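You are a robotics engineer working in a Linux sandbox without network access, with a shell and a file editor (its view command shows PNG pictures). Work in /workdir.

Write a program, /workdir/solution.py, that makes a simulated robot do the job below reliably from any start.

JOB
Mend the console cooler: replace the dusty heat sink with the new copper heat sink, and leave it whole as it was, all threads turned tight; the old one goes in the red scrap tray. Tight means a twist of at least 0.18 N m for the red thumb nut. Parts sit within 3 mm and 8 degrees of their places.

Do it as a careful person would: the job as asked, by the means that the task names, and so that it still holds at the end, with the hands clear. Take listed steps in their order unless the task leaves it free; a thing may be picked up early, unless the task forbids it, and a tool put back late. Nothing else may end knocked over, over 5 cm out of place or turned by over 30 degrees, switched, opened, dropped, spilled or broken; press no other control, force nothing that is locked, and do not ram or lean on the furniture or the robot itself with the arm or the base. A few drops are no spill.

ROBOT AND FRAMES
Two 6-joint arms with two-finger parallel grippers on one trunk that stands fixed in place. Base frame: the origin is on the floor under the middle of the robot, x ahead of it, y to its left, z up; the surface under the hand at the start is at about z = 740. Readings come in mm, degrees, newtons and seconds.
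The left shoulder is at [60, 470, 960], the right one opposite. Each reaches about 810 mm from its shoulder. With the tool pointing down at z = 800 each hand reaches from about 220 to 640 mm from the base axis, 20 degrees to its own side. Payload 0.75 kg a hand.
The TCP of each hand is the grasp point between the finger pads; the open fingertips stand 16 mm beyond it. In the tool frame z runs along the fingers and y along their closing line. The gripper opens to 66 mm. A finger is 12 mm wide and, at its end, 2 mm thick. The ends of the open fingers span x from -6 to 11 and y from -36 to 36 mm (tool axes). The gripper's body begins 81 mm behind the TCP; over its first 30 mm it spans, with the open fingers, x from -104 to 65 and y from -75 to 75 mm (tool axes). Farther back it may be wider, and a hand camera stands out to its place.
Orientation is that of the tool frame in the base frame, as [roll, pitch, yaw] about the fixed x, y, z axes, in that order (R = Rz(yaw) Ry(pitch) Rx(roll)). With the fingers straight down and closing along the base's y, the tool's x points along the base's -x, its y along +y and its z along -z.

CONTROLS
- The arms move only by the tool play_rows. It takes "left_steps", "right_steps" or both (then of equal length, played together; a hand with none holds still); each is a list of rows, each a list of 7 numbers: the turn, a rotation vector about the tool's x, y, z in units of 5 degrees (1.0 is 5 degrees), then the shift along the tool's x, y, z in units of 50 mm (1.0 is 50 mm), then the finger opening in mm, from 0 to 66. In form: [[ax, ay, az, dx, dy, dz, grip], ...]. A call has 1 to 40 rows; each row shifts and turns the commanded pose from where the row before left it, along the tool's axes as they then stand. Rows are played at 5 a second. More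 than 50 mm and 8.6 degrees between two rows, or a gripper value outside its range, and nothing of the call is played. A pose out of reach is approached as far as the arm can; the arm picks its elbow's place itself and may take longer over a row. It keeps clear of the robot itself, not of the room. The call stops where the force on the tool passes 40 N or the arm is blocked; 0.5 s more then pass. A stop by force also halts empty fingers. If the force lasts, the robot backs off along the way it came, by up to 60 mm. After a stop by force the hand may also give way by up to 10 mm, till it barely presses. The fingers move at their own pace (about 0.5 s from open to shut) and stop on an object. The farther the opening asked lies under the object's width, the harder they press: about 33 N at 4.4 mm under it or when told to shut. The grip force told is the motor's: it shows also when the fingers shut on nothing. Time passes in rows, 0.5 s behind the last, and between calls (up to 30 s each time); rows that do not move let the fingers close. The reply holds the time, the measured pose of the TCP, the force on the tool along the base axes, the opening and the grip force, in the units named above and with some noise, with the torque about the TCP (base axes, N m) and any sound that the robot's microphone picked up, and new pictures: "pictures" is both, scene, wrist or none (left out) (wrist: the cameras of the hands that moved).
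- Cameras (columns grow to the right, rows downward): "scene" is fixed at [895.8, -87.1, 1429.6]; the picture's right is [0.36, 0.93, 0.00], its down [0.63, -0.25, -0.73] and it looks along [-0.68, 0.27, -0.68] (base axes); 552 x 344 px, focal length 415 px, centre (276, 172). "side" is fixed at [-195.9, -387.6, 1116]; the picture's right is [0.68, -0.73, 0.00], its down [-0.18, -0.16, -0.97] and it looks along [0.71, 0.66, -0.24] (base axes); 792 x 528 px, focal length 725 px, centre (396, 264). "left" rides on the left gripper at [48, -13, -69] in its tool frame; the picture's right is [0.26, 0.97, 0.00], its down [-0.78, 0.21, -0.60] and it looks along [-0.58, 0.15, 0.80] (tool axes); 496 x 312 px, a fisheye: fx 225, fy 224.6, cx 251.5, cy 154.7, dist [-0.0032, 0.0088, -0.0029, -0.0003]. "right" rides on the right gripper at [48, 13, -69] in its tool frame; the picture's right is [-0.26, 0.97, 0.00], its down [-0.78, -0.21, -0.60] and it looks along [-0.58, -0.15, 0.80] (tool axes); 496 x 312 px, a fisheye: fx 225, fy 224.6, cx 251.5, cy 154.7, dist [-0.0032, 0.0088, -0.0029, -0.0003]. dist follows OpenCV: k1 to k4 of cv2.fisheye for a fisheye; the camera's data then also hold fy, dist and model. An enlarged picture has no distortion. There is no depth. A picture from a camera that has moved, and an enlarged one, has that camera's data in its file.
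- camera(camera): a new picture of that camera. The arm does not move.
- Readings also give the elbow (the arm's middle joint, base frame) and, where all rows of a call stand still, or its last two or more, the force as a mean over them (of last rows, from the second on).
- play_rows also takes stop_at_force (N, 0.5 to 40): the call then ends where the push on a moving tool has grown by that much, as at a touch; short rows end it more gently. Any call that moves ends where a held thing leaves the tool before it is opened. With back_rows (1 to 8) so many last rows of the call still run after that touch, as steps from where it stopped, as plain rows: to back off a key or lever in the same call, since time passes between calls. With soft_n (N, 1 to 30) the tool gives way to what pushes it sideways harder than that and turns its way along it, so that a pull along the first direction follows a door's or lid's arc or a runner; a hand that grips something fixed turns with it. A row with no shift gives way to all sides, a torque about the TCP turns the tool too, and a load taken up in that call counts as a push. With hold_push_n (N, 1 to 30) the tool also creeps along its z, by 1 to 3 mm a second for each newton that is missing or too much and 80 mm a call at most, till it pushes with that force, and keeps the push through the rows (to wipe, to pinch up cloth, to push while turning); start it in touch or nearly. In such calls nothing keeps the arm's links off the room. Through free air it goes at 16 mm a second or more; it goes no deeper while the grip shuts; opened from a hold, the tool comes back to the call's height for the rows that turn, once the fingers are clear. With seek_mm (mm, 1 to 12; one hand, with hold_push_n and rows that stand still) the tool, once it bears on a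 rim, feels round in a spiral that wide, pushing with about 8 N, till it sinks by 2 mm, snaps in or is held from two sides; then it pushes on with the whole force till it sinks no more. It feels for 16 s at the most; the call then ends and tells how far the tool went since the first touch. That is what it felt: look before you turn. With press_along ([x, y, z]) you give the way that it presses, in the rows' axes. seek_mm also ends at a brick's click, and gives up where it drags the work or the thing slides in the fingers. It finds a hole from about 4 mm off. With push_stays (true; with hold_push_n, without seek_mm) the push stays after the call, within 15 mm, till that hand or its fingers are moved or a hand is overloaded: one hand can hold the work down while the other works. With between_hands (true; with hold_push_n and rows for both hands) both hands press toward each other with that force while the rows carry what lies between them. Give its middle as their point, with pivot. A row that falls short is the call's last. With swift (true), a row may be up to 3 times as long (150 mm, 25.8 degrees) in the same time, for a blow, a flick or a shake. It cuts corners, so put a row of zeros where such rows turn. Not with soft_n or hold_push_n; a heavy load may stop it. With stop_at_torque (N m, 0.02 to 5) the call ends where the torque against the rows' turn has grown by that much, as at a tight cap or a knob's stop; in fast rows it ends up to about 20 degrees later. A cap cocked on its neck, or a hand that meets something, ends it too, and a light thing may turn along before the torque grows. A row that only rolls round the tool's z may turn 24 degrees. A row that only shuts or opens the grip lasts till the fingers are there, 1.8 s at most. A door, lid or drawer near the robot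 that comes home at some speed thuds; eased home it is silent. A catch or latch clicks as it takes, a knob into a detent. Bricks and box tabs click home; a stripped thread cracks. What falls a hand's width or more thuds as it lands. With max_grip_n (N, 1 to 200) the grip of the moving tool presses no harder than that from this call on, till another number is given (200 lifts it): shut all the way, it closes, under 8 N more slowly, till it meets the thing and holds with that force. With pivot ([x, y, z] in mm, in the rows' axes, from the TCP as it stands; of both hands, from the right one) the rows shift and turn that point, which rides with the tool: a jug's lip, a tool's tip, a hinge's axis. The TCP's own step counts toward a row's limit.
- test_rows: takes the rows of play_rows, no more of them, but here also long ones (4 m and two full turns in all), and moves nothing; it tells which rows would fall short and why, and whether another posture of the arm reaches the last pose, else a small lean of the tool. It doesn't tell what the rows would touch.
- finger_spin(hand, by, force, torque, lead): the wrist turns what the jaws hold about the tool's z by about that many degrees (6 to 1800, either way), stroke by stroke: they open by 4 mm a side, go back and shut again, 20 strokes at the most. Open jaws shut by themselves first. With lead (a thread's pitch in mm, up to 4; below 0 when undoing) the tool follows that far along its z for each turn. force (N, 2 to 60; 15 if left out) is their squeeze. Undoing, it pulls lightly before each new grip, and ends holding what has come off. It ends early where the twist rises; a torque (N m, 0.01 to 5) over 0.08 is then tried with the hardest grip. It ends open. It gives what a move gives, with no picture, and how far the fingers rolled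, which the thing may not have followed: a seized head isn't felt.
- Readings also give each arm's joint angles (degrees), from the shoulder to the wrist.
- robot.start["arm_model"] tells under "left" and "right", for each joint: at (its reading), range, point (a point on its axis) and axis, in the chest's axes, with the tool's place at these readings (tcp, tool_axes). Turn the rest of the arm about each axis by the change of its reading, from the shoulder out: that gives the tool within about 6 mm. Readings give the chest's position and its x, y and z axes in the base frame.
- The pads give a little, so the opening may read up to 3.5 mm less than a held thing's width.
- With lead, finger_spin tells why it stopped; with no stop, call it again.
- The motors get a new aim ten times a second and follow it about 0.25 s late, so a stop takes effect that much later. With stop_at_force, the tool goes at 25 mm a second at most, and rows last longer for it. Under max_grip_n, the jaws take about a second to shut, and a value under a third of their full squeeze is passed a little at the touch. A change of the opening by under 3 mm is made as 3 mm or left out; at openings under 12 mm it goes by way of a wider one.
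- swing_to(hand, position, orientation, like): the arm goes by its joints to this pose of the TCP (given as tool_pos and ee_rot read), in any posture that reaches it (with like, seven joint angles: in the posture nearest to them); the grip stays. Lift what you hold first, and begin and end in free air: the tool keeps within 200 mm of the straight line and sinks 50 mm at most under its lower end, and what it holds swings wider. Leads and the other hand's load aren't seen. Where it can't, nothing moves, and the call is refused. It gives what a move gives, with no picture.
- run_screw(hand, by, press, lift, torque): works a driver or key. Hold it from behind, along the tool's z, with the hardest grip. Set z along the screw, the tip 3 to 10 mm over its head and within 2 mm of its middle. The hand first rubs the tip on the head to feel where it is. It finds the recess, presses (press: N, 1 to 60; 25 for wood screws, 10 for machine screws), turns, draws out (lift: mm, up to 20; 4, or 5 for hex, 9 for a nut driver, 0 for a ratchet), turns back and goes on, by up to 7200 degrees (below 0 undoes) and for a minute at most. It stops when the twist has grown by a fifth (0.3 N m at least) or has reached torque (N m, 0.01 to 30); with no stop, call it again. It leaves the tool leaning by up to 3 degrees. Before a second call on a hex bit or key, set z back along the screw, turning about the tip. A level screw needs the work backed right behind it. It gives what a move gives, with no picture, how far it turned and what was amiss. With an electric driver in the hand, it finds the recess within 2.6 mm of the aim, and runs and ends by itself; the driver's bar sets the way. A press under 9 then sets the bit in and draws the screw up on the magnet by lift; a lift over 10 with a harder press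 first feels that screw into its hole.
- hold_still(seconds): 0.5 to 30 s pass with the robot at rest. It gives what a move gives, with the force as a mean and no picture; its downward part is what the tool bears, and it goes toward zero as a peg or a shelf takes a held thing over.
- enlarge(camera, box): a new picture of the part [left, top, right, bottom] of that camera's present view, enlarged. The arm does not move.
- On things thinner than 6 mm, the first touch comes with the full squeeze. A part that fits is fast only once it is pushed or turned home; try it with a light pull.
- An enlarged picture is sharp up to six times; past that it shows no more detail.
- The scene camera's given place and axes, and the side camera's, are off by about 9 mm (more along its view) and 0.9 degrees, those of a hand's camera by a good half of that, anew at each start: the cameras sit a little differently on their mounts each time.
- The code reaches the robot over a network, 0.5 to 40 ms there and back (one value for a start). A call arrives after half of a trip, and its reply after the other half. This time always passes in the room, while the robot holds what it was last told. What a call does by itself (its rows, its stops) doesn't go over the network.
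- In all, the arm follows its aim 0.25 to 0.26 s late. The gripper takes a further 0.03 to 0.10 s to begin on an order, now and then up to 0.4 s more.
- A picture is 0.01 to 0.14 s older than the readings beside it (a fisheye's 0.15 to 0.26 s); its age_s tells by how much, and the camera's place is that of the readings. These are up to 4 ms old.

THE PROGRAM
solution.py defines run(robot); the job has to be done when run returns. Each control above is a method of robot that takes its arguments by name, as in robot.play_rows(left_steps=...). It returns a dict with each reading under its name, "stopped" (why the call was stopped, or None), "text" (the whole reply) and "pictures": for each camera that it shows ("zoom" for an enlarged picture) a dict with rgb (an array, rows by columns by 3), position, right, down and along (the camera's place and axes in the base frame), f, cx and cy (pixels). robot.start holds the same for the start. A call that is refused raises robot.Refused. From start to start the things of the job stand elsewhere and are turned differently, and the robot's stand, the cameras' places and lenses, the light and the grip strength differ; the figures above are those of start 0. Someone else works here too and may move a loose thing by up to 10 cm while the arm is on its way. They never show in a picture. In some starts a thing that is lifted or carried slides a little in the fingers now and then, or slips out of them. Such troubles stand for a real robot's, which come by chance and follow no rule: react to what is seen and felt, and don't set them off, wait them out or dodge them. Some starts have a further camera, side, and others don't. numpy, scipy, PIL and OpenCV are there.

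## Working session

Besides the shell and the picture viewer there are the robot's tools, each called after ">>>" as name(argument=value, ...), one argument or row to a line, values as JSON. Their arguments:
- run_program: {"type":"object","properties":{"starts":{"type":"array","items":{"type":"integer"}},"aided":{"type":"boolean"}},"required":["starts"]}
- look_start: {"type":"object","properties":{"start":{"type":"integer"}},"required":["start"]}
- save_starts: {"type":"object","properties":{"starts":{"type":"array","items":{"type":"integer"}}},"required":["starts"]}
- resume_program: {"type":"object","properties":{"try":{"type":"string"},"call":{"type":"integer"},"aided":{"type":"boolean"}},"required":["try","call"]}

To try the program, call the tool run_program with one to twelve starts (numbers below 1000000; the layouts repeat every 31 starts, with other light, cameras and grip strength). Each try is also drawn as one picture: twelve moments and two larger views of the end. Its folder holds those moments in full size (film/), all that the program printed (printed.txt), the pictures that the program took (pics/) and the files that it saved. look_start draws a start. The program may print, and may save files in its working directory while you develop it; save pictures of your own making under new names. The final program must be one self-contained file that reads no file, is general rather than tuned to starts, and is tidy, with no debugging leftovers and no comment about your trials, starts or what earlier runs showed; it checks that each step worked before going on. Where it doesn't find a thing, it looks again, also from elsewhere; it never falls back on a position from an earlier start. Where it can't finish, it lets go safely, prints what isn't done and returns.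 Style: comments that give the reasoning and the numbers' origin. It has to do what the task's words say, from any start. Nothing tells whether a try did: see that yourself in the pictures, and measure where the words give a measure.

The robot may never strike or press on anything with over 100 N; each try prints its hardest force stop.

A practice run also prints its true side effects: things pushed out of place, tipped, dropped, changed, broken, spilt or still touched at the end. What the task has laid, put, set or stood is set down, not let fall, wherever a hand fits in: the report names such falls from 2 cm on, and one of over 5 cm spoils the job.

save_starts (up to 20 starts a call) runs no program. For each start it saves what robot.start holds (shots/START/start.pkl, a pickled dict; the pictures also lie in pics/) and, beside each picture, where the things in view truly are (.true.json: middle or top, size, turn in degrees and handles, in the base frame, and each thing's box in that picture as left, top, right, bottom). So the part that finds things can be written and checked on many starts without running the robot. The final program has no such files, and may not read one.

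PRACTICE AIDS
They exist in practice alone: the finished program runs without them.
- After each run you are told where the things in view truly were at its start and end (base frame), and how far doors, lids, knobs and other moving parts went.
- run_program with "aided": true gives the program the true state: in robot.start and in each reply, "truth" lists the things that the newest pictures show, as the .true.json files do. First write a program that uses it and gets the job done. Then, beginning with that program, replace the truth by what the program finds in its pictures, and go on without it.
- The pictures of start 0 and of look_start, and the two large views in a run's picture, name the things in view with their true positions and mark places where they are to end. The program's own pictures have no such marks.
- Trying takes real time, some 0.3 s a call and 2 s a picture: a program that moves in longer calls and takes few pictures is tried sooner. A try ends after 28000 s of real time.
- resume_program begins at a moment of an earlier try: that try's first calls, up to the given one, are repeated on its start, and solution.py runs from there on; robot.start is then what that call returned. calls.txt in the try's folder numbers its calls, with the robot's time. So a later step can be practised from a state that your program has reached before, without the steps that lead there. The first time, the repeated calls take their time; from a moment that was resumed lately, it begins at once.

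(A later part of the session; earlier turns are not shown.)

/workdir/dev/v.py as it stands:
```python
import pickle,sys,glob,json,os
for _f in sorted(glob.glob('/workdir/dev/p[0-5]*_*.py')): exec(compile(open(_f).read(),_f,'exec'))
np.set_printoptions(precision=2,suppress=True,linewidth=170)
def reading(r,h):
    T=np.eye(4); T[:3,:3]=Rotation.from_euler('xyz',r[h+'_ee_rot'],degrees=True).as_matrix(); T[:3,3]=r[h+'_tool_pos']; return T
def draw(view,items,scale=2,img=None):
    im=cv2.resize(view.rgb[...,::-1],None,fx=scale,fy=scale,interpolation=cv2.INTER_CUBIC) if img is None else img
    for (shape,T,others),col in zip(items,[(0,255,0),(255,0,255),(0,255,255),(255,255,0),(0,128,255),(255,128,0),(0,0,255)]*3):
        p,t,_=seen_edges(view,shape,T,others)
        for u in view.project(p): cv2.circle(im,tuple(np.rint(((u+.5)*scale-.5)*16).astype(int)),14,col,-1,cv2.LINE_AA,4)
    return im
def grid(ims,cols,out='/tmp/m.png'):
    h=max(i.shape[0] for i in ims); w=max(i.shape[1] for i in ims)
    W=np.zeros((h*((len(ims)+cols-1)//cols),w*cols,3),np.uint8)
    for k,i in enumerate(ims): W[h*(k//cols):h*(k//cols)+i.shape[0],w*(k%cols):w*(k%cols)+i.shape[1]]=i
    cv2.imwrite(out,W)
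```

>>> run_program(
  starts=[1,2,5,11,18,19,25,30],
  aided=true,
)

```text
start 1: the program ran to its end; ended at 1066 s after 894 calls; force stops 0; side effects: none; picture: runs/035_start1/film.png
truly, at the start (base frame, mm): open games console middle [392.0, -117.0, 801.0], turned -140.0 degrees; copper heat sink middle [290.0, -320.0, 768.0], turned -74.0 degrees; blue air collar middle [396.0, -121.0, 813.0], turned -140.0 degrees; processor fan middle [396.0, -121.0, 822.0], turned -140.0 degrees; clamp bar middle [396.0, -121.0, 834.0], turned -140.0 degrees; red thumb nut middle [432.0, -90.0, 846.0], turned -140.0 degrees; red thumb nut middle [359.0, -152.0, 846.0], turned -140.0 degrees; dusty heat sink middle [396.0, -121.0, 787.0], turned -140.0 degrees; scrap tray top [571.0, -6.0, 756.0], turned -138.0 degrees; beige job board middle [354.0, -130.0, 746.0], turned -138.0 degrees; red scrap tray middle [571.0, -6.0, 766.0], turned -138.0 degrees; console cooler leaflet middle [527.0, -369.0, 873.0], turned -130.0 degrees
truly, at the end (base frame, mm): open games console middle [392.0, -118.0, 801.0], turned -140.0 degrees; copper heat sink middle [396.0, -121.0, 787.0], turned -140.0 degrees; blue air collar middle [396.0, -121.0, 813.0], turned -140.0 degrees; processor fan middle [396.0, -120.0, 822.0], turned -140.0 degrees; clamp bar middle [395.0, -121.0, 834.0], turned -140.0 degrees; red thumb nut middle [386.0, -329.0, 747.0], turned 125.0 degrees; red thumb nut middle [524.0, -181.0, 747.0], turned 111.0 degrees; dusty heat sink middle [564.0, -11.0, 772.0], turned -137.0 degrees; scrap tray top [572.0, -5.0, 756.0], turned -138.0 degrees; console cooler leaflet middle [527.0, -369.0, 873.0], turned -130.0 degrees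; beige job board middle [354.0, -130.0, 746.0], turned -138.0 degrees; red scrap tray middle [572.0, -5.0, 766.0], turned -138.0 degrees
Trying again: the clamp bar is not where it was
Trying again: the clamp bar is not where it was
Trying again: the clamp bar is not where it was
Trying again: the clamp bar is not where it was
fit the clamp bar
say('  plan',t.name,o[0].side,'lean %.0f'%(180-tilt_of(o[1])),o[2][:3,3].round(),'%.0f'%yaw_of(o[2]),o[3]); return o
  File "solution.py", line 1330, in plan
    raise Trouble(f'there is no place for the {thing.name}') if self.held else Lost(thing)
<run_path>.Lost: the clamp bar is not where it was

cpu 46.285949217

start 2: the program ran to its end; ended at 1317 s after 955 calls; force stops 0; side effects: none; picture: runs/035_start2/film.png
truly, at the start (base frame, mm): open games console middle [355.0, -2.0, 801.0], turned -91.0 degrees; copper heat sink middle [398.0, -171.0, 768.0], turned 10.0 degrees; blue air collar middle [360.0, -2.0, 813.0], turned -91.0 degrees; processor fan middle [360.0, -2.0, 822.0], turned -91.0 degrees; clamp bar middle [360.0, -2.0, 834.0], turned -91.0 degrees; red thumb nut middle [361.0, 46.0, 846.0], turned -91.0 degrees; red thumb nut middle [358.0, -50.0, 846.0], turned -91.0 degrees; dusty heat sink middle [360.0, -2.0, 787.0], turned -91.0 degrees; scrap tray top [455.0, 241.0, 756.0], turned -96.0 degrees; beige job board middle [375.0, 3.0, 746.0], turned -96.0 degrees; red scrap tray middle [455.0, 241.0, 766.0], turned -96.0 degrees; console cooler leaflet middle [677.0, 8.0, 873.0], turned -93.0 degrees
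truly, at the end (base frame, mm): open games console middle [353.0, -4.0, 801.0], turned -92.0 degrees; copper heat sink middle [358.0, -4.0, 787.0], turned 88.0 degrees; blue air collar middle [358.0, -4.0, 813.0], turned -92.0 degrees; processor fan middle [359.0, -3.0, 822.0], turned -92.0 degrees; clamp bar middle [358.0, -4.0, 834.0], turned -93.0 degrees; red thumb nut middle [360.0, 44.0, 846.0], turned -70.0 degrees; red thumb nut middle [356.0, -52.0, 846.0], turned -40.0 degrees; dusty heat sink middle [456.0, 242.0, 772.0], turned -36.0 degrees; scrap tray top [455.0, 241.0, 756.0], turned -96.0 degrees; red scrap tray middle [455.0, 241.0, 766.0], turned -96.0 degrees
done
cpu 37.467291863999996

start 5: the program ran to its end; ended at 1044 s after 768 calls; force stops 0; side effects: none; picture: runs/035_start5/film.png
truly, at the start (base frame, mm): open games console middle [358.0, -128.0, 801.0], turned -133.0 degrees; copper heat sink middle [273.0, -431.0, 764.0], turned 38.0 degrees; blue air collar middle [362.0, -131.0, 813.0], turned -133.0 degrees; processor fan middle [362.0, -131.0, 822.0], turned -133.0 degrees; clamp bar middle [362.0, -131.0, 834.0], turned -133.0 degrees; red thumb nut middle [395.0, -96.0, 846.0], turned -133.0 degrees; red thumb nut middle [329.0, -166.0, 846.0], turned -133.0 degrees; dusty heat sink middle [362.0, -131.0, 787.0], turned -133.0 degrees; scrap tray top [529.0, -43.0, 756.0], turned -133.0 degrees; console cooler leaflet middle [554.0, -426.0, 873.0], turned -147.0 degrees; beige job board middle [321.0, -184.0, 746.0], turned -133.0 degrees; red scrap tray middle [529.0, -43.0, 766.0], turned -133.0 degrees
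truly, at the end (base frame, mm): open games console middle [356.0, -131.0, 801.0], turned -134.0 degrees; copper heat sink middle [360.0, -134.0, 787.0], turned 46.0 degrees; blue air collar middle [360.0, -134.0, 813.0], turned -134.0 degrees; processor fan middle [361.0, -134.0, 822.0], turned -134.0 degrees; clamp bar middle [360.0, -134.0, 834.0], turned -135.0 degrees; red thumb nut middle [393.0, -100.0, 846.0], turned -105.0 degrees; red thumb nut middle [327.0, -169.0, 846.0], turned -147.0 degrees; dusty heat sink middle [536.0, -44.0, 772.0], turned 62.0 degrees; scrap tray top [529.0, -43.0, 756.0], turned -133.0 degrees; console cooler leaflet middle [554.0, -426.0, 873.0], turned -147.0 degrees; beige job board middle [321.0, -184.0, 746.0], turned -133.0 degrees
Trying again: the copper heat sink is not where it was
Trying again: the copper heat sink is not where it was
done
cpu 43.777642926

start 11: the program ran to its end; ended at 1355 s after 977 calls; force stops 0; side effects: none; picture: runs/035_start11/film.png
truly, at the start (base frame, mm): open games console middle [372.0, 8.0, 801.0], turned -105.0 degrees; copper heat sink middle [493.0, -239.0, 766.0], turned 120.0 degrees; blue air collar middle [377.0, 6.0, 813.0], turned -105.0 degrees; processor fan middle [377.0, 6.0, 822.0], turned -105.0 degrees; clamp bar middle [377.0, 6.0, 834.0], turned -105.0 degrees; red thumb nut middle [389.0, 53.0, 846.0], turned -105.0 degrees; red thumb nut middle [365.0, -40.0, 846.0], turned -105.0 degrees; dusty heat sink middle [377.0, 6.0, 787.0], turned -105.0 degrees; scrap tray top [461.0, 256.0, 756.0], turned -95.0 degrees; beige job board middle [385.0, 17.0, 746.0], turned -95.0 degrees; red scrap tray middle [461.0, 256.0, 766.0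], turned -95.0 degrees; console cooler leaflet middle [654.0, 31.0, 873.0], turned -90.0 degrees
truly, at the end (base frame, mm): open games console middle [367.0, 5.0, 801.0], turned -104.0 degrees; copper heat sink middle [372.0, 4.0, 787.0], turned -104.0 degrees; blue air collar middle [372.0, 4.0, 813.0], turned -104.0 degrees; processor fan middle [373.0, 5.0, 822.0], turned -104.0 degrees; clamp bar middle [372.0, 4.0, 834.0], turned -104.0 degrees; red thumb nut middle [383.0, 50.0, 846.0], turned 30.0 degrees; red thumb nut middle [360.0, -43.0, 846.0], turned 134.0 degrees; dusty heat sink middle [460.0, 254.0, 772.0], turned -20.0 degrees; scrap tray top [461.0, 256.0, 756.0], turned -95.0 degrees; red scrap tray middle [461.0, 256.0, 766.0], turned -95.0 degrees
done
cpu 38.268474907999995

start 18: the program ran to its end; ended at 1254 s after 964 calls; force stops 0; side effects: none; picture: runs/035_start18/film.png
truly, at the start (base frame, mm): open games console middle [455.0, 57.0, 801.0], turned -86.0 degrees; copper heat sink middle [534.0, -162.0, 768.0], turned -96.0 degrees; blue air collar middle [460.0, 58.0, 813.0], turned -86.0 degrees; processor fan middle [460.0, 58.0, 822.0], turned -86.0 degrees; clamp bar middle [460.0, 58.0, 834.0], turned -86.0 degrees; red thumb nut middle [457.0, 106.0, 846.0], turned -86.0 degrees; red thumb nut middle [464.0, 10.0, 846.0], turned -86.0 degrees; dusty heat sink middle [460.0, 58.0, 787.0], turned -86.0 degrees; scrap tray top [517.0, 301.0, 756.0], turned -91.0 degrees; red scrap tray middle [517.0, 301.0, 766.0], turned -91.0 degrees; beige job board middle [459.0, 56.0, 746.0], turned -91.0 degrees
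truly, at the end (base frame, mm): open games console middle [429.0, 56.0, 801.0], turned -97.0 degrees; copper heat sink middle [435.0, 55.0, 787.0], turned -97.0 degrees; blue air collar middle [435.0, 55.0, 813.0], turned -97.0 degrees; processor fan middle [436.0, 55.0, 822.0], turned -97.0 degrees; clamp bar middle [435.0, 56.0, 834.0], turned -97.0 degrees; red thumb nut middle [440.0, 103.0, 846.0], turned 81.0 degrees; red thumb nut middle [429.0, 8.0, 846.0], turned 33.0 degrees; dusty heat sink middle [518.0, 300.0, 772.0], turned -16.0 degrees; scrap tray top [517.0, 301.0, 756.0], turned -91.0 degrees; red scrap tray middle [517.0, 301.0, 766.0], turned -91.0 degrees
Trying again: the second thumb nut is not where it was
done
cpu 39.558688009

start 19: the program ran to its end; ended at 1328 s after 984 calls; force stops 0; side effects: none; picture: runs/035_start19/film.png
truly, at the start (base frame, mm): open games console middle [387.0, 86.0, 801.0], turned -97.0 degrees; copper heat sink middle [528.0, -213.0, 766.0], turned 82.0 degrees; blue air collar middle [392.0, 86.0, 813.0], turned -97.0 degrees; processor fan middle [392.0, 86.0, 822.0], turned -97.0 degrees; clamp bar middle [392.0, 86.0, 834.0], turned -97.0 degrees; red thumb nut middle [398.0, 133.0, 846.0], turned -97.0 degrees; red thumb nut middle [386.0, 38.0, 846.0], turned -97.0 degrees; dusty heat sink middle [392.0, 86.0, 787.0], turned -97.0 degrees; scrap tray top [453.0, 292.0, 756.0], turned -90.0 degrees; beige job board middle [399.0, 47.0, 746.0], turned -90.0 degrees; red scrap tray middle [453.0, 292.0, 766.0], turned -90.0 degrees; console cooler leaflet middle [668.0, 102.0, 873.0], turned -98.0 degrees
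truly, at the end (base frame, mm): open games console middle [382.0, 89.0, 801.0], turned -98.0 degrees; copper heat sink middle [387.0, 88.0, 787.0], turned 82.0 degrees; blue air collar middle [387.0, 87.0, 813.0], turned -98.0 degrees; processor fan middle [387.0, 87.0, 822.0], turned -98.0 degrees; clamp bar middle [387.0, 88.0, 834.0], turned -98.0 degrees; red thumb nut middle [393.0, 135.0, 846.0], turned 85.0 degrees; red thumb nut middle [380.0, 40.0, 846.0], turned -75.0 degrees; dusty heat sink middle [452.0, 293.0, 772.0], turned -15.0 degrees; scrap tray top [452.0, 293.0, 756.0], turned -90.0 degrees; red scrap tray middle [452.0, 293.0, 766.0], turned -90.0 degrees
Trying again: the copper heat sink is not where it was
Trying again: the clamp bar cannot be gripped as planned
Trying again: the clamp bar is not where it was
Trying again: the clamp bar cannot be gripped as planned
Trying again: the clamp bar is not where it was
Trying again: the clamp bar cannot be gripped as planned
Trying again: the clamp bar is not where it was
done
cpu 55.964367311000004

start 25: the program ran to its end; ended at 298 s after 248 calls; force stops 0; side effects: none; picture: runs/035_start25/film.png
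truly, at the start (base frame, mm): open games console middle [351.0, -133.0, 801.0], turned -138.0 degrees; copper heat sink middle [244.0, -445.0, 768.0], turned 140.0 degrees; blue air collar middle [355.0, -136.0, 813.0], turned -138.0 degrees; processor fan middle [355.0, -136.0, 822.0], turned -138.0 degrees; clamp bar middle [355.0, -136.0, 834.0], turned -138.0 degrees; red thumb nut middle [390.0, -104.0, 846.0], turned -138.0 degrees; red thumb nut middle [319.0, -169.0, 846.0], turned -138.0 degrees; dusty heat sink middle [355.0, -136.0, 787.0], turned -138.0 degrees; scrap tray top [540.0, -41.0, 756.0], turned -134.0 degrees; console cooler leaflet middle [569.0, -383.0, 873.0], turned -134.0 degrees; red scrap tray middle [540.0, -41.0, 766.0], turned -134.0 degrees; beige job board middle [331.0, -181.0, 746.0], turned -134.0 degrees
truly, at the end (base frame, mm): open games console middle [402.0, -289.0, 798.0], turned -81.0 degrees; copper heat sink middle [243.0, -445.0, 768.0], turned 140.0 degrees; blue air collar middle [408.0, -289.0, 810.0], turned -81.0 degrees; processor fan middle [408.0, -289.0, 819.0], turned -81.0 degrees; clamp bar middle [409.0, -291.0, 831.0], turned -80.0 degrees; red thumb nut middle [401.0, -244.0, 846.0], turned -81.0 degrees; red thumb nut middle [417.0, -338.0, 840.0], turned 30.0 degrees; dusty heat sink middle [407.0, -287.0, 784.0], turned -80.0 degrees; scrap tray top [540.0, -41.0, 756.0], turned -134.0 degrees; console cooler leaflet middle [602.0, -407.0, 873.0], turned -130.0 degrees; beige job board middle [331.0, -181.0, 746.0], turned -134.0 degrees; red scrap tray middle [540.0, -41.0, 766.0], turned -134.0 degrees
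truly, parts that move: second window handle turns from 0 (shut) to 90 (open) degrees: 0 at the start, 0 to 0 on the way, 0 at the end
Trying again: the first thumb nut is not where it was
Trying again: the first thumb nut is not where it was
Trying again: the first thumb nut is not where it was
Trying again: the first thumb nut is not where it was
Trying again: the first thumb nut is not where it was
Trying again: the first thumb nut is not where it was
Trying again: the first thumb nut is not where it was
Trying again: the first thumb nut is not where it was
Trying again: the first thumb nut is not where it was
take off the first thumb nut
 plan',t.name,o[0].side,'lean %.0f'%(180-tilt_of(o[1])),o[2][:3,3].round(),'%.0f'%yaw_of(o[2]),o[3]); return o
  File "solution.py", line 1330, in plan
    raise Trouble(f'there is no place for the {thing.name}') if self.held else Lost(thing)
<run_path>.Lost: the first thumb nut is not where it was

cpu 43.403906797

start 30: the program ran to its end; ended at 502 s after 332 calls; force stops 0; side effects: console sink old is still touched; picture: runs/035_start30/film.png
truly, at the start (base frame, mm): open games console middle [405.0, -120.0, 801.0], turned -114.0 degrees; copper heat sink middle [354.0, -321.0, 768.0], turned 79.0 degrees; blue air collar middle [409.0, -122.0, 813.0], turned -114.0 degrees; processor fan middle [409.0, -122.0, 822.0], turned -114.0 degrees; clamp bar middle [409.0, -122.0, 834.0], turned -114.0 degrees; red thumb nut middle [428.0, -78.0, 846.0], turned -114.0 degrees; red thumb nut middle [390.0, -166.0, 846.0], turned -114.0 degrees; dusty heat sink middle [409.0, -122.0, 787.0], turned -114.0 degrees; scrap tray top [595.0, 49.0, 756.0], turned -126.0 degrees; beige job board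 middle [406.0, -116.0, 746.0], turned -126.0 degrees; red scrap tray middle [595.0, 49.0, 766.0], turned -126.0 degrees; console cooler leaflet middle [608.0, -374.0, 873.0], turned -133.0 degrees
truly, at the end (base frame, mm): open games console middle [404.0, -121.0, 801.0], turned -114.0 degrees; copper heat sink middle [354.0, -320.0, 768.0], turned 79.0 degrees; blue air collar middle [296.0, -481.0, 750.0], turned 159.0 degrees; processor fan middle [476.0, -303.0, 747.0], turned -36.0 degrees; clamp bar middle [546.0, -213.0, 744.0], turned -126.0 degrees; red thumb nut middle [424.0, -364.0, 747.0], turned 128.0 degrees; red thumb nut middle [257.0, -318.0, 759.0], turned 121.0 degrees; dusty heat sink middle [498.0, 109.0, 885.0], turned -142.0 degrees; scrap tray top [595.0, 49.0, 756.0], turned -126.0 degrees; red scrap tray middle [595.0, 49.0, 766.0], turned -126.0 degrees; beige job board middle [406.0, -116.0, 746.0], turned -126.0 degrees
Trying again: the right arm was stopped: None
Trying again: the dusty heat sink did not land where the ground should be
Trying again: there is no place for the dusty heat sink
Trying again: there is no place for the dusty heat sink
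Trying again: there is no place for the dusty heat sink
Trying again: there is no place for the dusty heat sink
Trying again: there is no place for the dusty heat sink
Trying again: there is no place for the dusty heat sink
Trying again: there is no place for the dusty heat sink
put the dusty heat sink in the tray
',t.name,o[0].side,'lean %.0f'%(180-tilt_of(o[1])),o[2][:3,3].round(),'%.0f'%yaw_of(o[2]),o[3]); return o
  File "solution.py", line 1330, in plan
    raise Trouble(f'there is no place for the {thing.name}') if self.held else Lost(thing)
<run_path>.Trouble: there is no place for the dusty heat sink

cpu 51.567692857
```

```bash
cd /workdir/runs; grep -n "RECOVER" 035_start25/log.txt | head -3 | cut -c1-400; awk 'NR<=140' 035_start25/log.txt | cut -c1-220 | tail -110
```

```text
23:  66   112 RECOVER the first thumb nut is not where it was | console 350 -133 801 y-138 t0; copper 244 -445 768 y140 t0; collar 353 -136 813 y-138 t0; fan 353 -136 822 y-138 t0; bar 353 -136 834 y-138 t0; nut 389 -104 846 y-138 t0; nut 317 -168 847 y37 t0; dusty  353 -136 787 y-138 t0; tray 540 -41 766 y-134 t0
29:  76   128 RECOVER the first thumb nut is not where it was | console 350 -133 801 y-138 t0; copper 244 -445 768 y140 t0; collar 353 -136 813 y-138 t0; fan 353 -136 822 y-138 t0; bar 353 -136 834 y-138 t0; nut 389 -104 846 y-138 t0; nut 317 -168 847 y37 t0; dusty  353 -136 787 y-138 t0; tray 540 -41 766 y-134 t0
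57: 127   176 RECOVER the first thumb nut is not where it was | console 340 -142 801 y-139 t0; copper 243 -445 768 y140 t0; collar 343 -146 813 y-139 t0; fan 344 -146 822 y-139 t0; bar 343 -146 834 y-138 t0; nut 380 -114 846 y-139 t0; nut 308 -178 847 y26 t0; dusty  344 -146 787 y-139 t0; tray 540 -41 766 y-134 t0
  81   135   cand p24 first thumb nut [('0.43', 402, -97), ('0.33', 546, -91), ('0.31', 505, -52), ('0.29', 391, -104)]
  83   136   fit p25 first thumb nut 0.24 221 moved [  2.7  -5.4   8.7 -13.1  -9.9  -0. ]
  85   137   fit p26 first thumb nut 0.22 223 moved [-9.3 14.8  6.9  9.2 -7.1  0.2]
  87   140   cand p27 first thumb nut [('0.29', 448, -104), ('0.24', 422, -94), ('0.24', 540, -42), ('0.22', 370, -174)]
  90   144   cand p28 first thumb nut [('0.47', 400, -93), ('0.34', 391, -104), ('0.30', 496, -42), ('0.30', 541, -86)]
  92   146   fit p29 first thumb nut 0.20 221 moved [-1.2  2.5 11.1  2.6 -9.2 -0. ]
  94   147   fit p30 first thumb nut 0.20 221 moved [  0.4 -10.    8.5   5.8  -7.6   0.1]
  97   149   cand p31 first thumb nut [('0.47', 405, -95), ('0.33', 540, -86), ('0.32', 392, -104), ('0.29', 495, -40)]
  99   150   fit p32 first thumb nut 0.19 221 moved [ 3.9 -9.1 -0.1  3.5 -0.  -0. ]
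 101   152   fit p33 first thumb nut 0.22 222 moved [ 3.9  4.4  0.9  9.5 -8.7 -0. ]
 102   152   cand p34 first thumb nut [('0.42', 390, -306), ('0.32', 300, -388), ('0.31', 392, -282), ('0.27', 390, -116)]
 105   155   cand p35 first thumb nut [('0.54', 327, -127), ('0.46', 319, -168), ('0.12', 388, -109), ('0.04', 318, -148)]
 107   156   fit p36 first thumb nut 0.00 0 moved [-0.  0.  0.  0.  0.  0.]
 109   158   fit p37 first thumb nut 0.68 221 moved [ 1.2  1.7 -1.4  1.6 -2.6  0. ]
 109   158   plan first thumb nut right lean 0 [ 409. -332.  740.] -44 True
 112   161   fit p38 first thumb nut 0.46 216 moved [-3.7 -1.1  4.1 -1.2  4.8  0.1]
 115   164   fit p39 first thumb nut 0.58 215 moved [ 0.  -0.9 -0.9 -2.2  1.   0. ]
 119   167   lower None 2:0.5(0.3,-0.5)3 0:-1.1(-0.4,0.3)2
 120   168   grip 26.9 18.8 [-2.9, -5.2, 0.8] [ 319.7 -169.1  858.6]
 121   169   lift miss [-0.2  0.  -2.9] [1.2, -0.6, -11.2] 26.9
 122   171   lift miss [-2.3 -0.9 -6.3] [0.7, -0.6, -12.6] 26.9
 124   172   fit p40 console 0.62 550 moved [-2.1  0.7  0.6  0.2  0.1 -0.3]
 124   172   lifted False
 125   173   lift miss [ -2.6  -1.9 -11.4] [2.1, 0.8, -16.3] 26.9
 126   175   lift miss [ -3.1  -2.7 -15.2] [3.7, 4.7, -18.4] 27.2
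 127   176    TEXT stopped in row 4 (right hand): the held thing left the tool; the commanded pose is now the measured one ['stopped in row 4 (right hand): the held thing left the tool; the commanded pose is now the meas
 127   176 RECOVER the first thumb nut is not where it was | console 340 -142 801 y-139 t0; copper 243 -445 768 y140 t0; collar 343 -146 813 y-139 t0; fan 344 -146 822 y-139 t0; bar 343 -146 834 y-138 t0; nut 380 -114 84
 129   179   lift miss [-0.7 -0.7 -4.3] [0.7, 0.0, -5.6] 12.2
 133   183   cand p41 first thumb nut [('0.60', 415, -86), ('0.45', 379, -117), ('0.40', 309, -179), ('0.39', 327, -162)]
 135   184   fit p42 first thumb nut 0.23 221 moved [  3.1   5.2   2.6  -1.9 -13.8  -0. ]
 137   186   fit p43 first thumb nut 0.57 219 moved [ 0.4  0.4  1.5 -1.8 -0.3 -0. ]
 137   186   plan first thumb nut right lean 0 [ 415. -338.  740.] 46 True
 140   189   fit p44 first thumb nut 0.56 216 moved [ 0.   0.3 -0.9  1.7  0.2  0. ]
 143   191   fit p45 first thumb nut 0.60 216 moved [-0.4 -0.  -0.1  0.4  1.  -0. ]
 147   195   lower None 2:2.3(-0.3,1.2)3 0:-0.4(0.0,-0.3)4
 148   196   grip 26.9 19.0 [-0.7, -1.5, -0.1] [ 310.  -178.7  858. ]
 149   197   lift miss [-1.1 -1.  -2.2] [-1.4, -3.7, -9.1] 26.9
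 150   199   lift miss [-1.2 -1.3 -5.1] [0.4, 0.8, -10.9] 26.9
 152   200   fit p46 console 0.48 489 moved [-7.3 -2.2 -3.6 -2.3  0.4 -0.3]
 152   200   lifted False
 153   202   lift miss [ -2.7  -3.1 -11.1] [5.4, 5.1, -16.6] 26.2
 154   203   lift miss [ -2.8  -3.  -12.9] [3.3, 3.7, -18.9] 26.2
 155   206    TEXT stopped in row 11 (right hand): the held thing left the tool; the commanded pose is now the measured one ['stopped in row 11 (right hand): the held thing left the tool; the commanded pose is now the me
 155   206 RECOVER the first thumb nut is not where it was | console 402 -289 798 y-81 t4; copper 243 -445 768 y140 t0; collar 408 -289 810 y-80 t4; fan 408 -290 819 y-80 t4; bar 409 -291 831 y-80 t4; nut 401 -244 846 y-
 157   209   lift miss [-0.1  0.3 -1.3] [1.7, 0.3, -6.8] 33.0
 161   215   cand p47 first thumb nut [('0.52', 446, -337), ('0.45', 428, -212), ('0.04', 437, -316)]
 163   216   fit p48 first thumb nut 0.20 223 moved [  3.4  -3.7   4.   -9.9 -11.4  -0. ]
 165   218   fit p49 first thumb nut 0.28 221 moved [-0.4 -5.8  0.8  1.6  3.5 -0. ]
 167   219   cand p50 first thumb nut [('0.41', 486, -362), ('0.34', 470, -260), ('0.24', 528, -32)]
 170   222   cand p51 first thumb nut [('0.27', 429, -332), ('0.12', 651, -378), ('0.05', 409, -207)]
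 172   224   fit p52 first thumb nut 0.22 269 moved [-3.9  1.2 10.7  3.1 -7.6  0.1]
 174   225   fit p53 first thumb nut 0.37 222 moved [-2.1 -3.8 18.3  8.3  6.9 -0. ]
 174   225 RECOVER the first thumb nut is not where it was | console 402 -289 798 y-81 t4; copper 243 -445 768 y140 t0; collar 408 -289 810 y-81 t4; fan 408 -289 819 y-81 t4; bar 409 -291 831 y-80 t4; nut 401 -244 846 y-
 177   229   cand p54 first thumb nut [('0.06', 614, -371), ('0.02', 765, -500), ('0.02', 800, -521)]
 179   230   fit p55 first thumb nut 0.30 226 moved [ 2.9 -1.1  4.5 -5.6 -7.7 -0. ]
 181   233   cand p56 first thumb nut [('0.41', 486, -362), ('0.33', 470, -260), ('0.24', 528, -34)]
 184   237   cand p57 first thumb nut [('0.21', 429, -330), ('0.16', 468, -131), ('0.12', 652, -377), ('0.07', 409, -206)]
 186   238   fit p58 first thumb nut 0.25 269 moved [-4.3  0.6 16.5  5.5 -8.2 -0. ]
 188   239   fit p59 first thumb nut 0.28 222 moved [-7.  -2.2 -0.3 -5.3 16.9  0. ]
 190   240   fit p60 first thumb nut 0.38 222 moved [-1.7 -3.6 18.1  8.3  5.9 -0. ]
 190   240 RECOVER the first thumb nut is not where it was | console 402 -289 798 y-81 t4; copper 243 -445 768 y140 t0; collar 408 -289 810 y-81 t4; fan 408 -289 819 y-81 t4; bar 409 -291 831 y-80 t4; nut 401 -244 846 y-
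 193   244   cand p61 first thumb nut [('0.06', 614, -371), ('0.02', 764, -499), ('0.02', 799, -520)]
 195   246   fit p62 first thumb nut 0.32 223 moved [  2.2  -2.1   7.1 -10.7  -9.7  -0. ]
 197   249   cand p63 first thumb nut [('0.40', 486, -362), ('0.33', 470, -260), ('0.24', 528, -32)]
 200   252   cand p64 first thumb nut [('0.25', 429, -330), ('0.12', 652, -377), ('0.10', 409, -204)]
 202   253   fit p65 first thumb nut 0.23 260 moved [-3.2  1.4  3.   1.4 -5.8 -0. ]
 204   254   fit p66 first thumb nut 0.38 222 moved [-2.4 -4.2 18.   8.6  8.4  0.2]
 204   254 RECOVER the first thumb nut is not where it was | console 402 -289 798 y-81 t4; copper 243 -445 768 y140 t0; collar 408 -289 810 y-81 t4; fan 408 -289 819 y-81 t4; bar 409 -291 831 y-80 t4; nut 401 -244 846 y-
 207   258   cand p67 first thumb nut [('0.07', 615, -372), ('0.02', 770, -502), ('0.02', 806, -523)]
 209   260   fit p68 first thumb nut 0.31 224 moved [ 1.5 -1.4  8.2 -6.9 -7.5 -0. ]
 211   263   cand p69 first thumb nut [('0.41', 486, -362), ('0.34', 470, -260), ('0.24', 528, -34)]
 214   266   cand p70 first thumb nut [('0.18', 427, -330), ('0.14', 468, -131), ('0.12', 651, -377), ('0.05', 408, -206)]
 216   267   fit p71 first thumb nut 0.25 269 moved [-2.4  2.9 -2.6  5.3 -7.7  0. ]
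 218   268   fit p72 first thumb nut 0.28 222 moved [-6.5 -2.5  0.5 -6.4 16.5 -0. ]
 220   270   fit p73 first thumb nut 0.38 222 moved [-2.  -3.8 17.5  8.7  6.6  0.2]
 220   270 RECOVER the first thumb nut is not where it was | console 402 -289 798 y-81 t4; copper 243 -445 768 y140 t0; collar 408 -289 810 y-81 t4; fan 408 -289 819 y-81 t4; bar 409 -291 831 y-80 t4; nut 401 -244 846 y-
 223   274   cand p74 first thumb nut [('0.06', 614, -371), ('0.02', 763, -500), ('0.02', 797, -521)]
 225   275   fit p75 first thumb nut 0.29 223 moved [ 2.1 -0.5  5.1 -6.1 -4.8 -0. ]
 227   278   cand p76 first thumb nut [('0.40', 486, -362), ('0.33', 470, -260), ('0.24', 528, -34)]
 230   281   cand p77 first thumb nut [('0.26', 429, -332), ('0.12', 652, -378), ('0.05', 409, -207)]
 232   282   fit p78 first thumb nut 0.25 252 moved [-3.4  1.3  2.9 -0.2 -7.  -0.1]
 234   284   fit p79 first thumb nut 0.38 222 moved [-3.2 -3.5 20.8  7.8  5.3 -0. ]
 234   284 RECOVER the first thumb nut is not where it was | console 402 -289 798 y-81 t4; copper 243 -445 768 y140 t0; collar 408 -289 810 y-81 t4; fan 408 -289 819 y-81 t4; bar 409 -291 831 y-80 t4; nut 401 -244 846 y-
 237   288   cand p80 first thumb nut [('0.07', 614, -371), ('0.02', 803, -524), ('0.02', 769, -503)]
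 239   289   fit p81 first thumb nut 0.31 225 moved [ 1.6 -2.2  6.9 -6.8 -6.8 -0. ]
 241   292   cand p82 first thumb nut [('0.40', 486, -362), ('0.34', 470, -260), ('0.23', 528, -34)]
 244   295   cand p83 first thumb nut [('0.23', 429, -332), ('0.12', 654, -378), ('0.06', 409, -207)]
 246   297   fit p84 first thumb nut 0.20 231 moved [-3.1  6.2  9.6 12.9 -9.  -0. ]
 248   298   fit p85 first thumb nut 0.37 222 moved [-4.1 -2.8 19.1  8.1  5.7 -0. ]
 248   298 Traceback (most recent call last):
  File "solution.py", line 1891, in run
    say('STEP',name); W.persist(*step)
                      ~~~~~~~~~^^^^^^^
  File "solution.py", line 1549, in persist
    raise trouble or Trouble('ten attempts did not do it')
  File "solution.py", line 1545, in persist
    if attempt(*details):
       ~~~~~~~^^^^^^^^^^
  File "solution.py", line 1655, in remove_nut
    return self.move_once(nut, None)
           ~~~~~~~~~~~~~~^^^^^^^^^^^
  File "solution.py", line 1510, in move_once
    arm, grasp, place, last = self.plan(thing, goals and goals())
                              ~~~~~~~~~^^^^^^^^^^^^^^^^^^^^^^^^^^
  File "solution.py", line 1825, in plan_
    o=_plan(W,t,g); say('  plan',t.name,o[0].side,'lean %.0f'%(180-tilt_of(o[1])),o[2][:3,3].round(),'%.0f'%yaw_of(o[2]),o[3]); return o
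  File "solution.py", line 1330, in plan
    raise Trouble(f'there is no place for the {thing.name}') if self.held else Lost(thing)
<run_path>.Lost: the first thumb nut is not where it was
```

View /workdir/runs/035_start25/film.png

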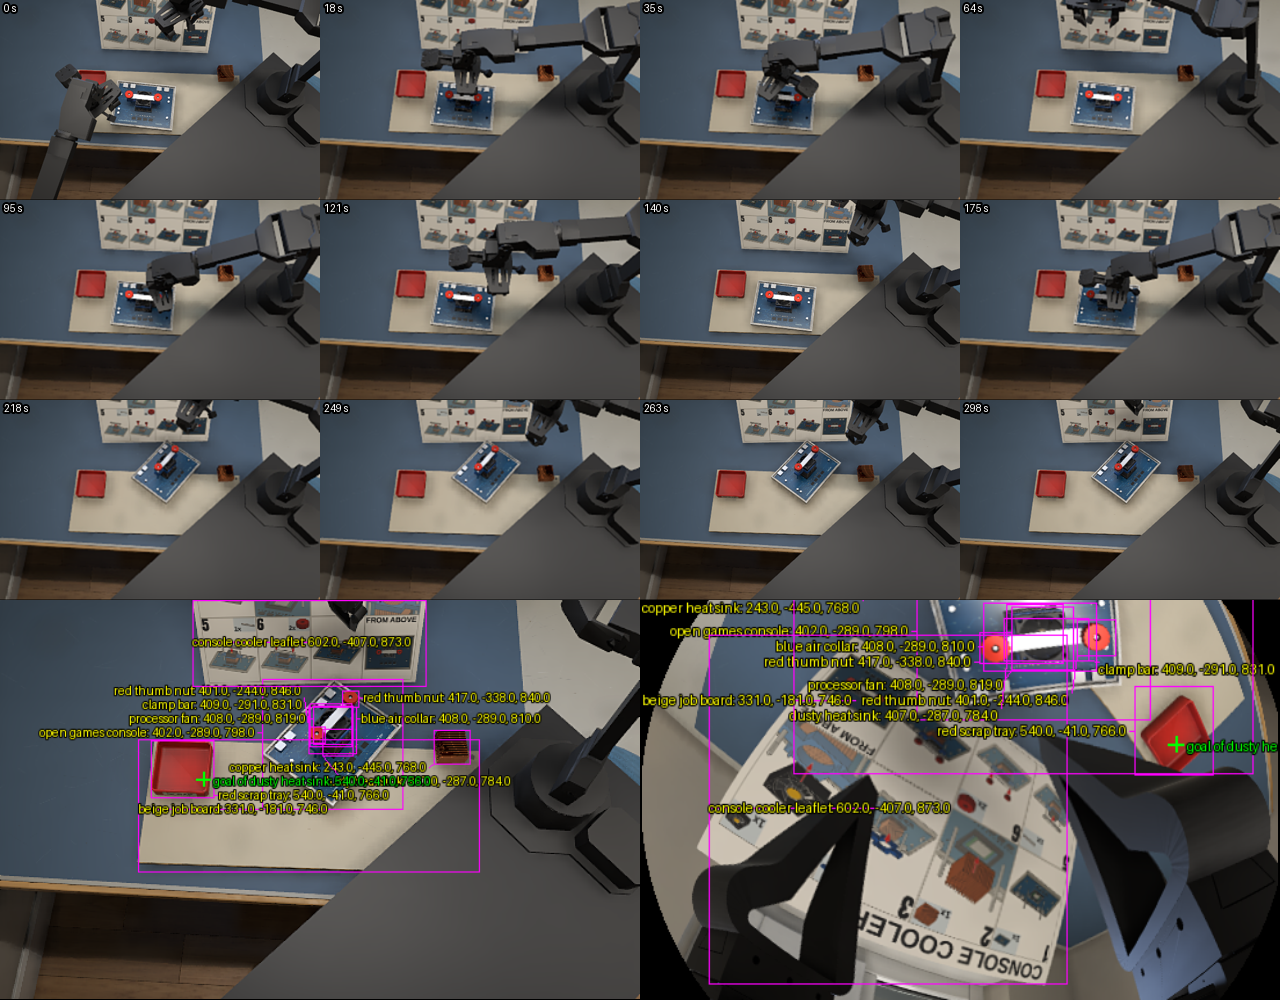

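```bash
cd /workdir/runs; head -32 035_start25/log.txt | cut -c1-200; cat ../dev/sv.py
```

```text
   0     0 STEP look the workplace over
   4     7   cand p0 console [('0.12', 389, -119), ('0.07', 587, 187), ('0.05', 797, -131)]
   7    11   cand p1 console [('0.08', 347, -104), ('0.05', 431, -221), ('0.04', 473, -44)]
   9    12   fit p2 console 0.58 1020 moved [-26.8  14.7  -6.    0.4   1.1 -88.4]
  26    42 calibrated right [-0.27 -0.38  0.51  0.51 -1.12  2.78] [ 53.78  18.27 -76.82] console [ 350.28 -129.75  752.  ] 41.9
  29    49   cand p9 job board [('0.27', 337, -175), ('0.23', 169, -232), ('0.18', -4, -166)]
  29    49   fit p9 job board 0.61 135 moved [-1.6 -0.3 -1.6 -1.7  0.1  0.7]
  32    59   cand p10 scrap tray [('0.46', 540, -40), ('0.06', 600, -97), ('0.05', 489, -94)]
  34    61   fit p11 scrap tray 0.93 162 moved [-0.5 -1.2  2.8  1.4 -0.1  0.5]
  34    61   cand p11 copper heat sink [('0.05', 477, -2), ('0.05', 330, 27), ('0.05', 542, 1)]
  37    65   cand p12 copper heat sink [('0.35', 694, -464), ('0.26', 724, -434), ('0.15', 734, -476)]
  39    67   fit p13 copper heat sink 0.35 971 moved [ 25.6 -16.3   3.6  -7.9  -3.1  12.8]
  41    71   fit p14 copper heat sink 0.32 1025 moved [-16.    8.9  -2.1   3.5  -8.2  -5.8]
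  43    75   fit p15 copper heat sink 0.43 1023 moved [  5.2   2.4   1.2   5.2  -9.  146.9]
  46    81   cand p16 copper heat sink [('0.23', 245, -443), ('0.05', 275, -473), ('0.04', 285, -431)]
  48    83   fit p17 copper heat sink 0.90 970 moved [-2.  -0.7 -4.3 -0.4  2.9  5. ]
  51    90 STEP take off the first thumb nut
  54    96   fit p19 console 0.65 426 moved [-0.5 -1.1 -0.2  0.3 -0.  -0.1]
  62   104   grip 26.2 33.4 [2.3, -3.0, 0.2] [ 320.3 -168.2  857.1]
  63   107   rolled to -165 26.2 [-0.19, 0.02, 0.0] [-0.6, -4.5, -0.5] [ 321.  -168.8  857.7]
  66   112   fit p20 console 0.60 383 moved [-1.   1.4  0.1 -0.1  0.  -0.7]
  66   112   fit p20 first thumb nut 0.20 213 moved [ 0.6 -0.7 -2.8  0.  -0.   0. ]
  66   112 RECOVER the first thumb nut is not where it was | console 350 -133 801 y-138 t0; copper 244 -445 768 y140 t0; collar 353 -136 813 y-138 t0; fan 353 -136 822 y-138 t0; bar 353 -136 834 y-138
  67   114   lift miss [-1.1  1.  -1.5] [1.1, 1.0, -4.5] 36.2
  71   122   cand p21 first thumb nut [('0.61', 430, -78), ('0.58', 440, -70), ('0.48', 340, -156), ('0.46', 389, -106)]
  73   124   fit p22 first thumb nut 0.42 121 moved [  2.2  -2.6  10.8   7.2 -20.4  -0. ]
  73   124   plan first thumb nut right lean 3 [ 409. -332.  740.] 136 True
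  76   128   fit p23 first thumb nut 0.17 132 moved [ 1.7 -3.5  1.1 -2.1  4.5  0.3]
  76   128 RECOVER the first thumb nut is not where it was | console 350 -133 801 y-138 t0; copper 244 -445 768 y140 t0; collar 353 -136 813 y-138 t0; fan 353 -136 822 y-138 t0; bar 353 -136 834 y-138
  77   130   lift miss [-0.8 -0.2 -2.5] [-0.2, 0.5, -6.2] 65.9
  81   135   cand p24 first thumb nut [('0.43', 402, -97), ('0.33', 546, -91), ('0.31', 505, -52), ('0.29', 391, -104)]
  83   136   fit p25 first thumb nut 0.24 221 moved [  2.7  -5.4   8.7 -13.1  -9.9  -0. ]
"sv.py run cols size pics... : the logged pictures with their fits"
from v import *
def load(run):
    d=pickle.load(open(glob.glob('/workdir/runs/'+run+'*')[0]+'/log.pkl','rb'))
    return d
def pic(d,k):
    p=dict(d['pics'][k][1]); p['rgb']=cv2.imdecode(p['rgb'],1); return p
def render(d,k,size,fits=True):
    p=pic(d,k); im=np.clip((p['rgb'][...,::-1]/245.)**.7*255,0,255).astype(np.uint8); sc=size/im.shape[1]
    im=cv2.resize(im,None,fx=sc,fy=sc,interpolation=cv2.INTER_AREA if sc<1 else cv2.INTER_CUBIC); txt='p%d c%d'%(k,d['pics'][k][0])
    for f,col in zip([f for f in d['fits'] if f['pic']==k and fits],[(0,255,0),(255,0,255),(0,255,255),(255,255,0)]*3):
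        for u in f['px'][::2]: cv2.circle(im,tuple(np.rint(((u+.5)*sc-.5)*16).astype(int)),11,col,-1,cv2.LINE_AA,4)
        txt+=' %s %.2f'%(f['name'].split()[0][:4]+f['name'].split()[-1][:3],f['share'])
    cv2.putText(im,txt,(4,14),0,.45,(0,255,255),1,cv2.LINE_AA); return im
if __name__=='__main__':
    d=load(sys.argv[1])
    grid([render(d,int(k.rstrip('n')),int(sys.argv[3]),k[-1]!='n') for k in sys.argv[4:]],int(sys.argv[2]))
```

```bash
cd /workdir/runs; for s in 1 2 5 11 18 19 25 30; do echo start $s; grep -E "fit p[0-9]+ (first|second) thumb" 035_start$s/log.txt | awk '{printf "%s ", $8} END{print ""}'; grep -E "held p[0-9]+ (first|second) thumb" 035_start$s/log.txt | awk '{printf "%s ", $8} END{print ""}';done
```

```text
start 1
0.60 0.61 0.60 0.61 0.60 0.63 0.58 0.64 0.66 0.62 0.67 0.63 0.66 0.61 
0.70 0.65 
start 2
0.64 0.60 0.63 0.62 0.57 0.70 0.61 0.65 0.60 0.62 0.58 0.63 0.62 0.64 0.64 0.57 0.61 0.62 0.60 0.55 0.59 0.58 0.57 0.60 0.57 0.52 0.58 0.60 0.57 0.59 0.62 0.63 0.60 0.68 0.56 0.63 0.59 0.59 0.62 0.61 0.60 0.60 0.63 
0.66 0.79 0.60 0.70 
start 5
0.61 0.59 0.55 0.59 0.62 0.61 0.59 0.63 0.62 0.64 0.60 0.57 0.65 0.63 0.50 0.60 0.59 0.65 0.65 0.60 0.66 0.65 0.67 0.65 0.67 0.65 0.61 0.70 0.77 0.74 0.78 0.77 0.73 0.70 0.69 0.69 0.70 0.67 
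0.70 0.67 0.65 0.66 
start 11
0.62 0.66 0.62 0.68 0.64 0.63 0.59 0.67 0.62 0.66 0.61 0.62 0.59 0.66 0.57 0.63 0.61 0.63 0.64 0.60 0.60 0.60 0.63 0.68 0.65 0.66 0.66 0.67 0.72 0.71 0.63 0.64 0.66 0.64 0.67 0.66 0.69 0.69 0.66 0.65 0.67 0.68 0.67 0.71 0.70 0.59 0.66 
0.78 0.69 0.69 0.75 0.75 
start 18
0.56 0.55 0.58 0.63 0.60 0.59 0.57 0.65 0.61 0.55 0.63 0.57 0.60 0.27 0.64 0.59 0.61 0.62 0.55 0.61 0.56 0.58 0.51 0.54 0.54 0.55 0.57 0.61 0.66 0.69 0.58 0.59 0.58 0.59 0.61 0.55 0.57 0.58 0.51 0.49 0.56 0.56 0.56 
0.75 0.69 0.62 0.76 
start 19
0.66 0.63 0.67 0.65 0.66 0.60 0.60 0.65 0.65 0.65 0.65 0.64 0.64 0.61 0.60 0.63 0.62 0.60 0.64 0.58 0.60 0.55 0.65 0.64 0.61 0.66 0.62 0.59 0.59 0.63 0.60 0.58 0.63 0.60 0.57 0.55 0.54 0.59 0.59 
0.65 0.58 0.62 0.63 
start 25
0.20 0.42 0.17 0.24 0.22 0.20 0.20 0.19 0.22 0.00 0.68 0.46 0.58 0.23 0.57 0.56 0.60 0.20 0.28 0.22 0.37 0.30 0.25 0.28 0.38 0.32 0.23 0.38 0.31 0.25 0.28 0.38 0.29 0.25 0.38 0.31 0.20 0.37 

start 30
0.59 0.59 0.60 0.61 0.56 0.63 0.59 0.68 0.70 0.66 0.66 0.66 0.70 0.72 
0.67 0.66 
```

```bash
cd /workdir/dev; python3 sv.py 035_start25 3 480 19 20 20n 21 22 23
```

```text
(no output)
```

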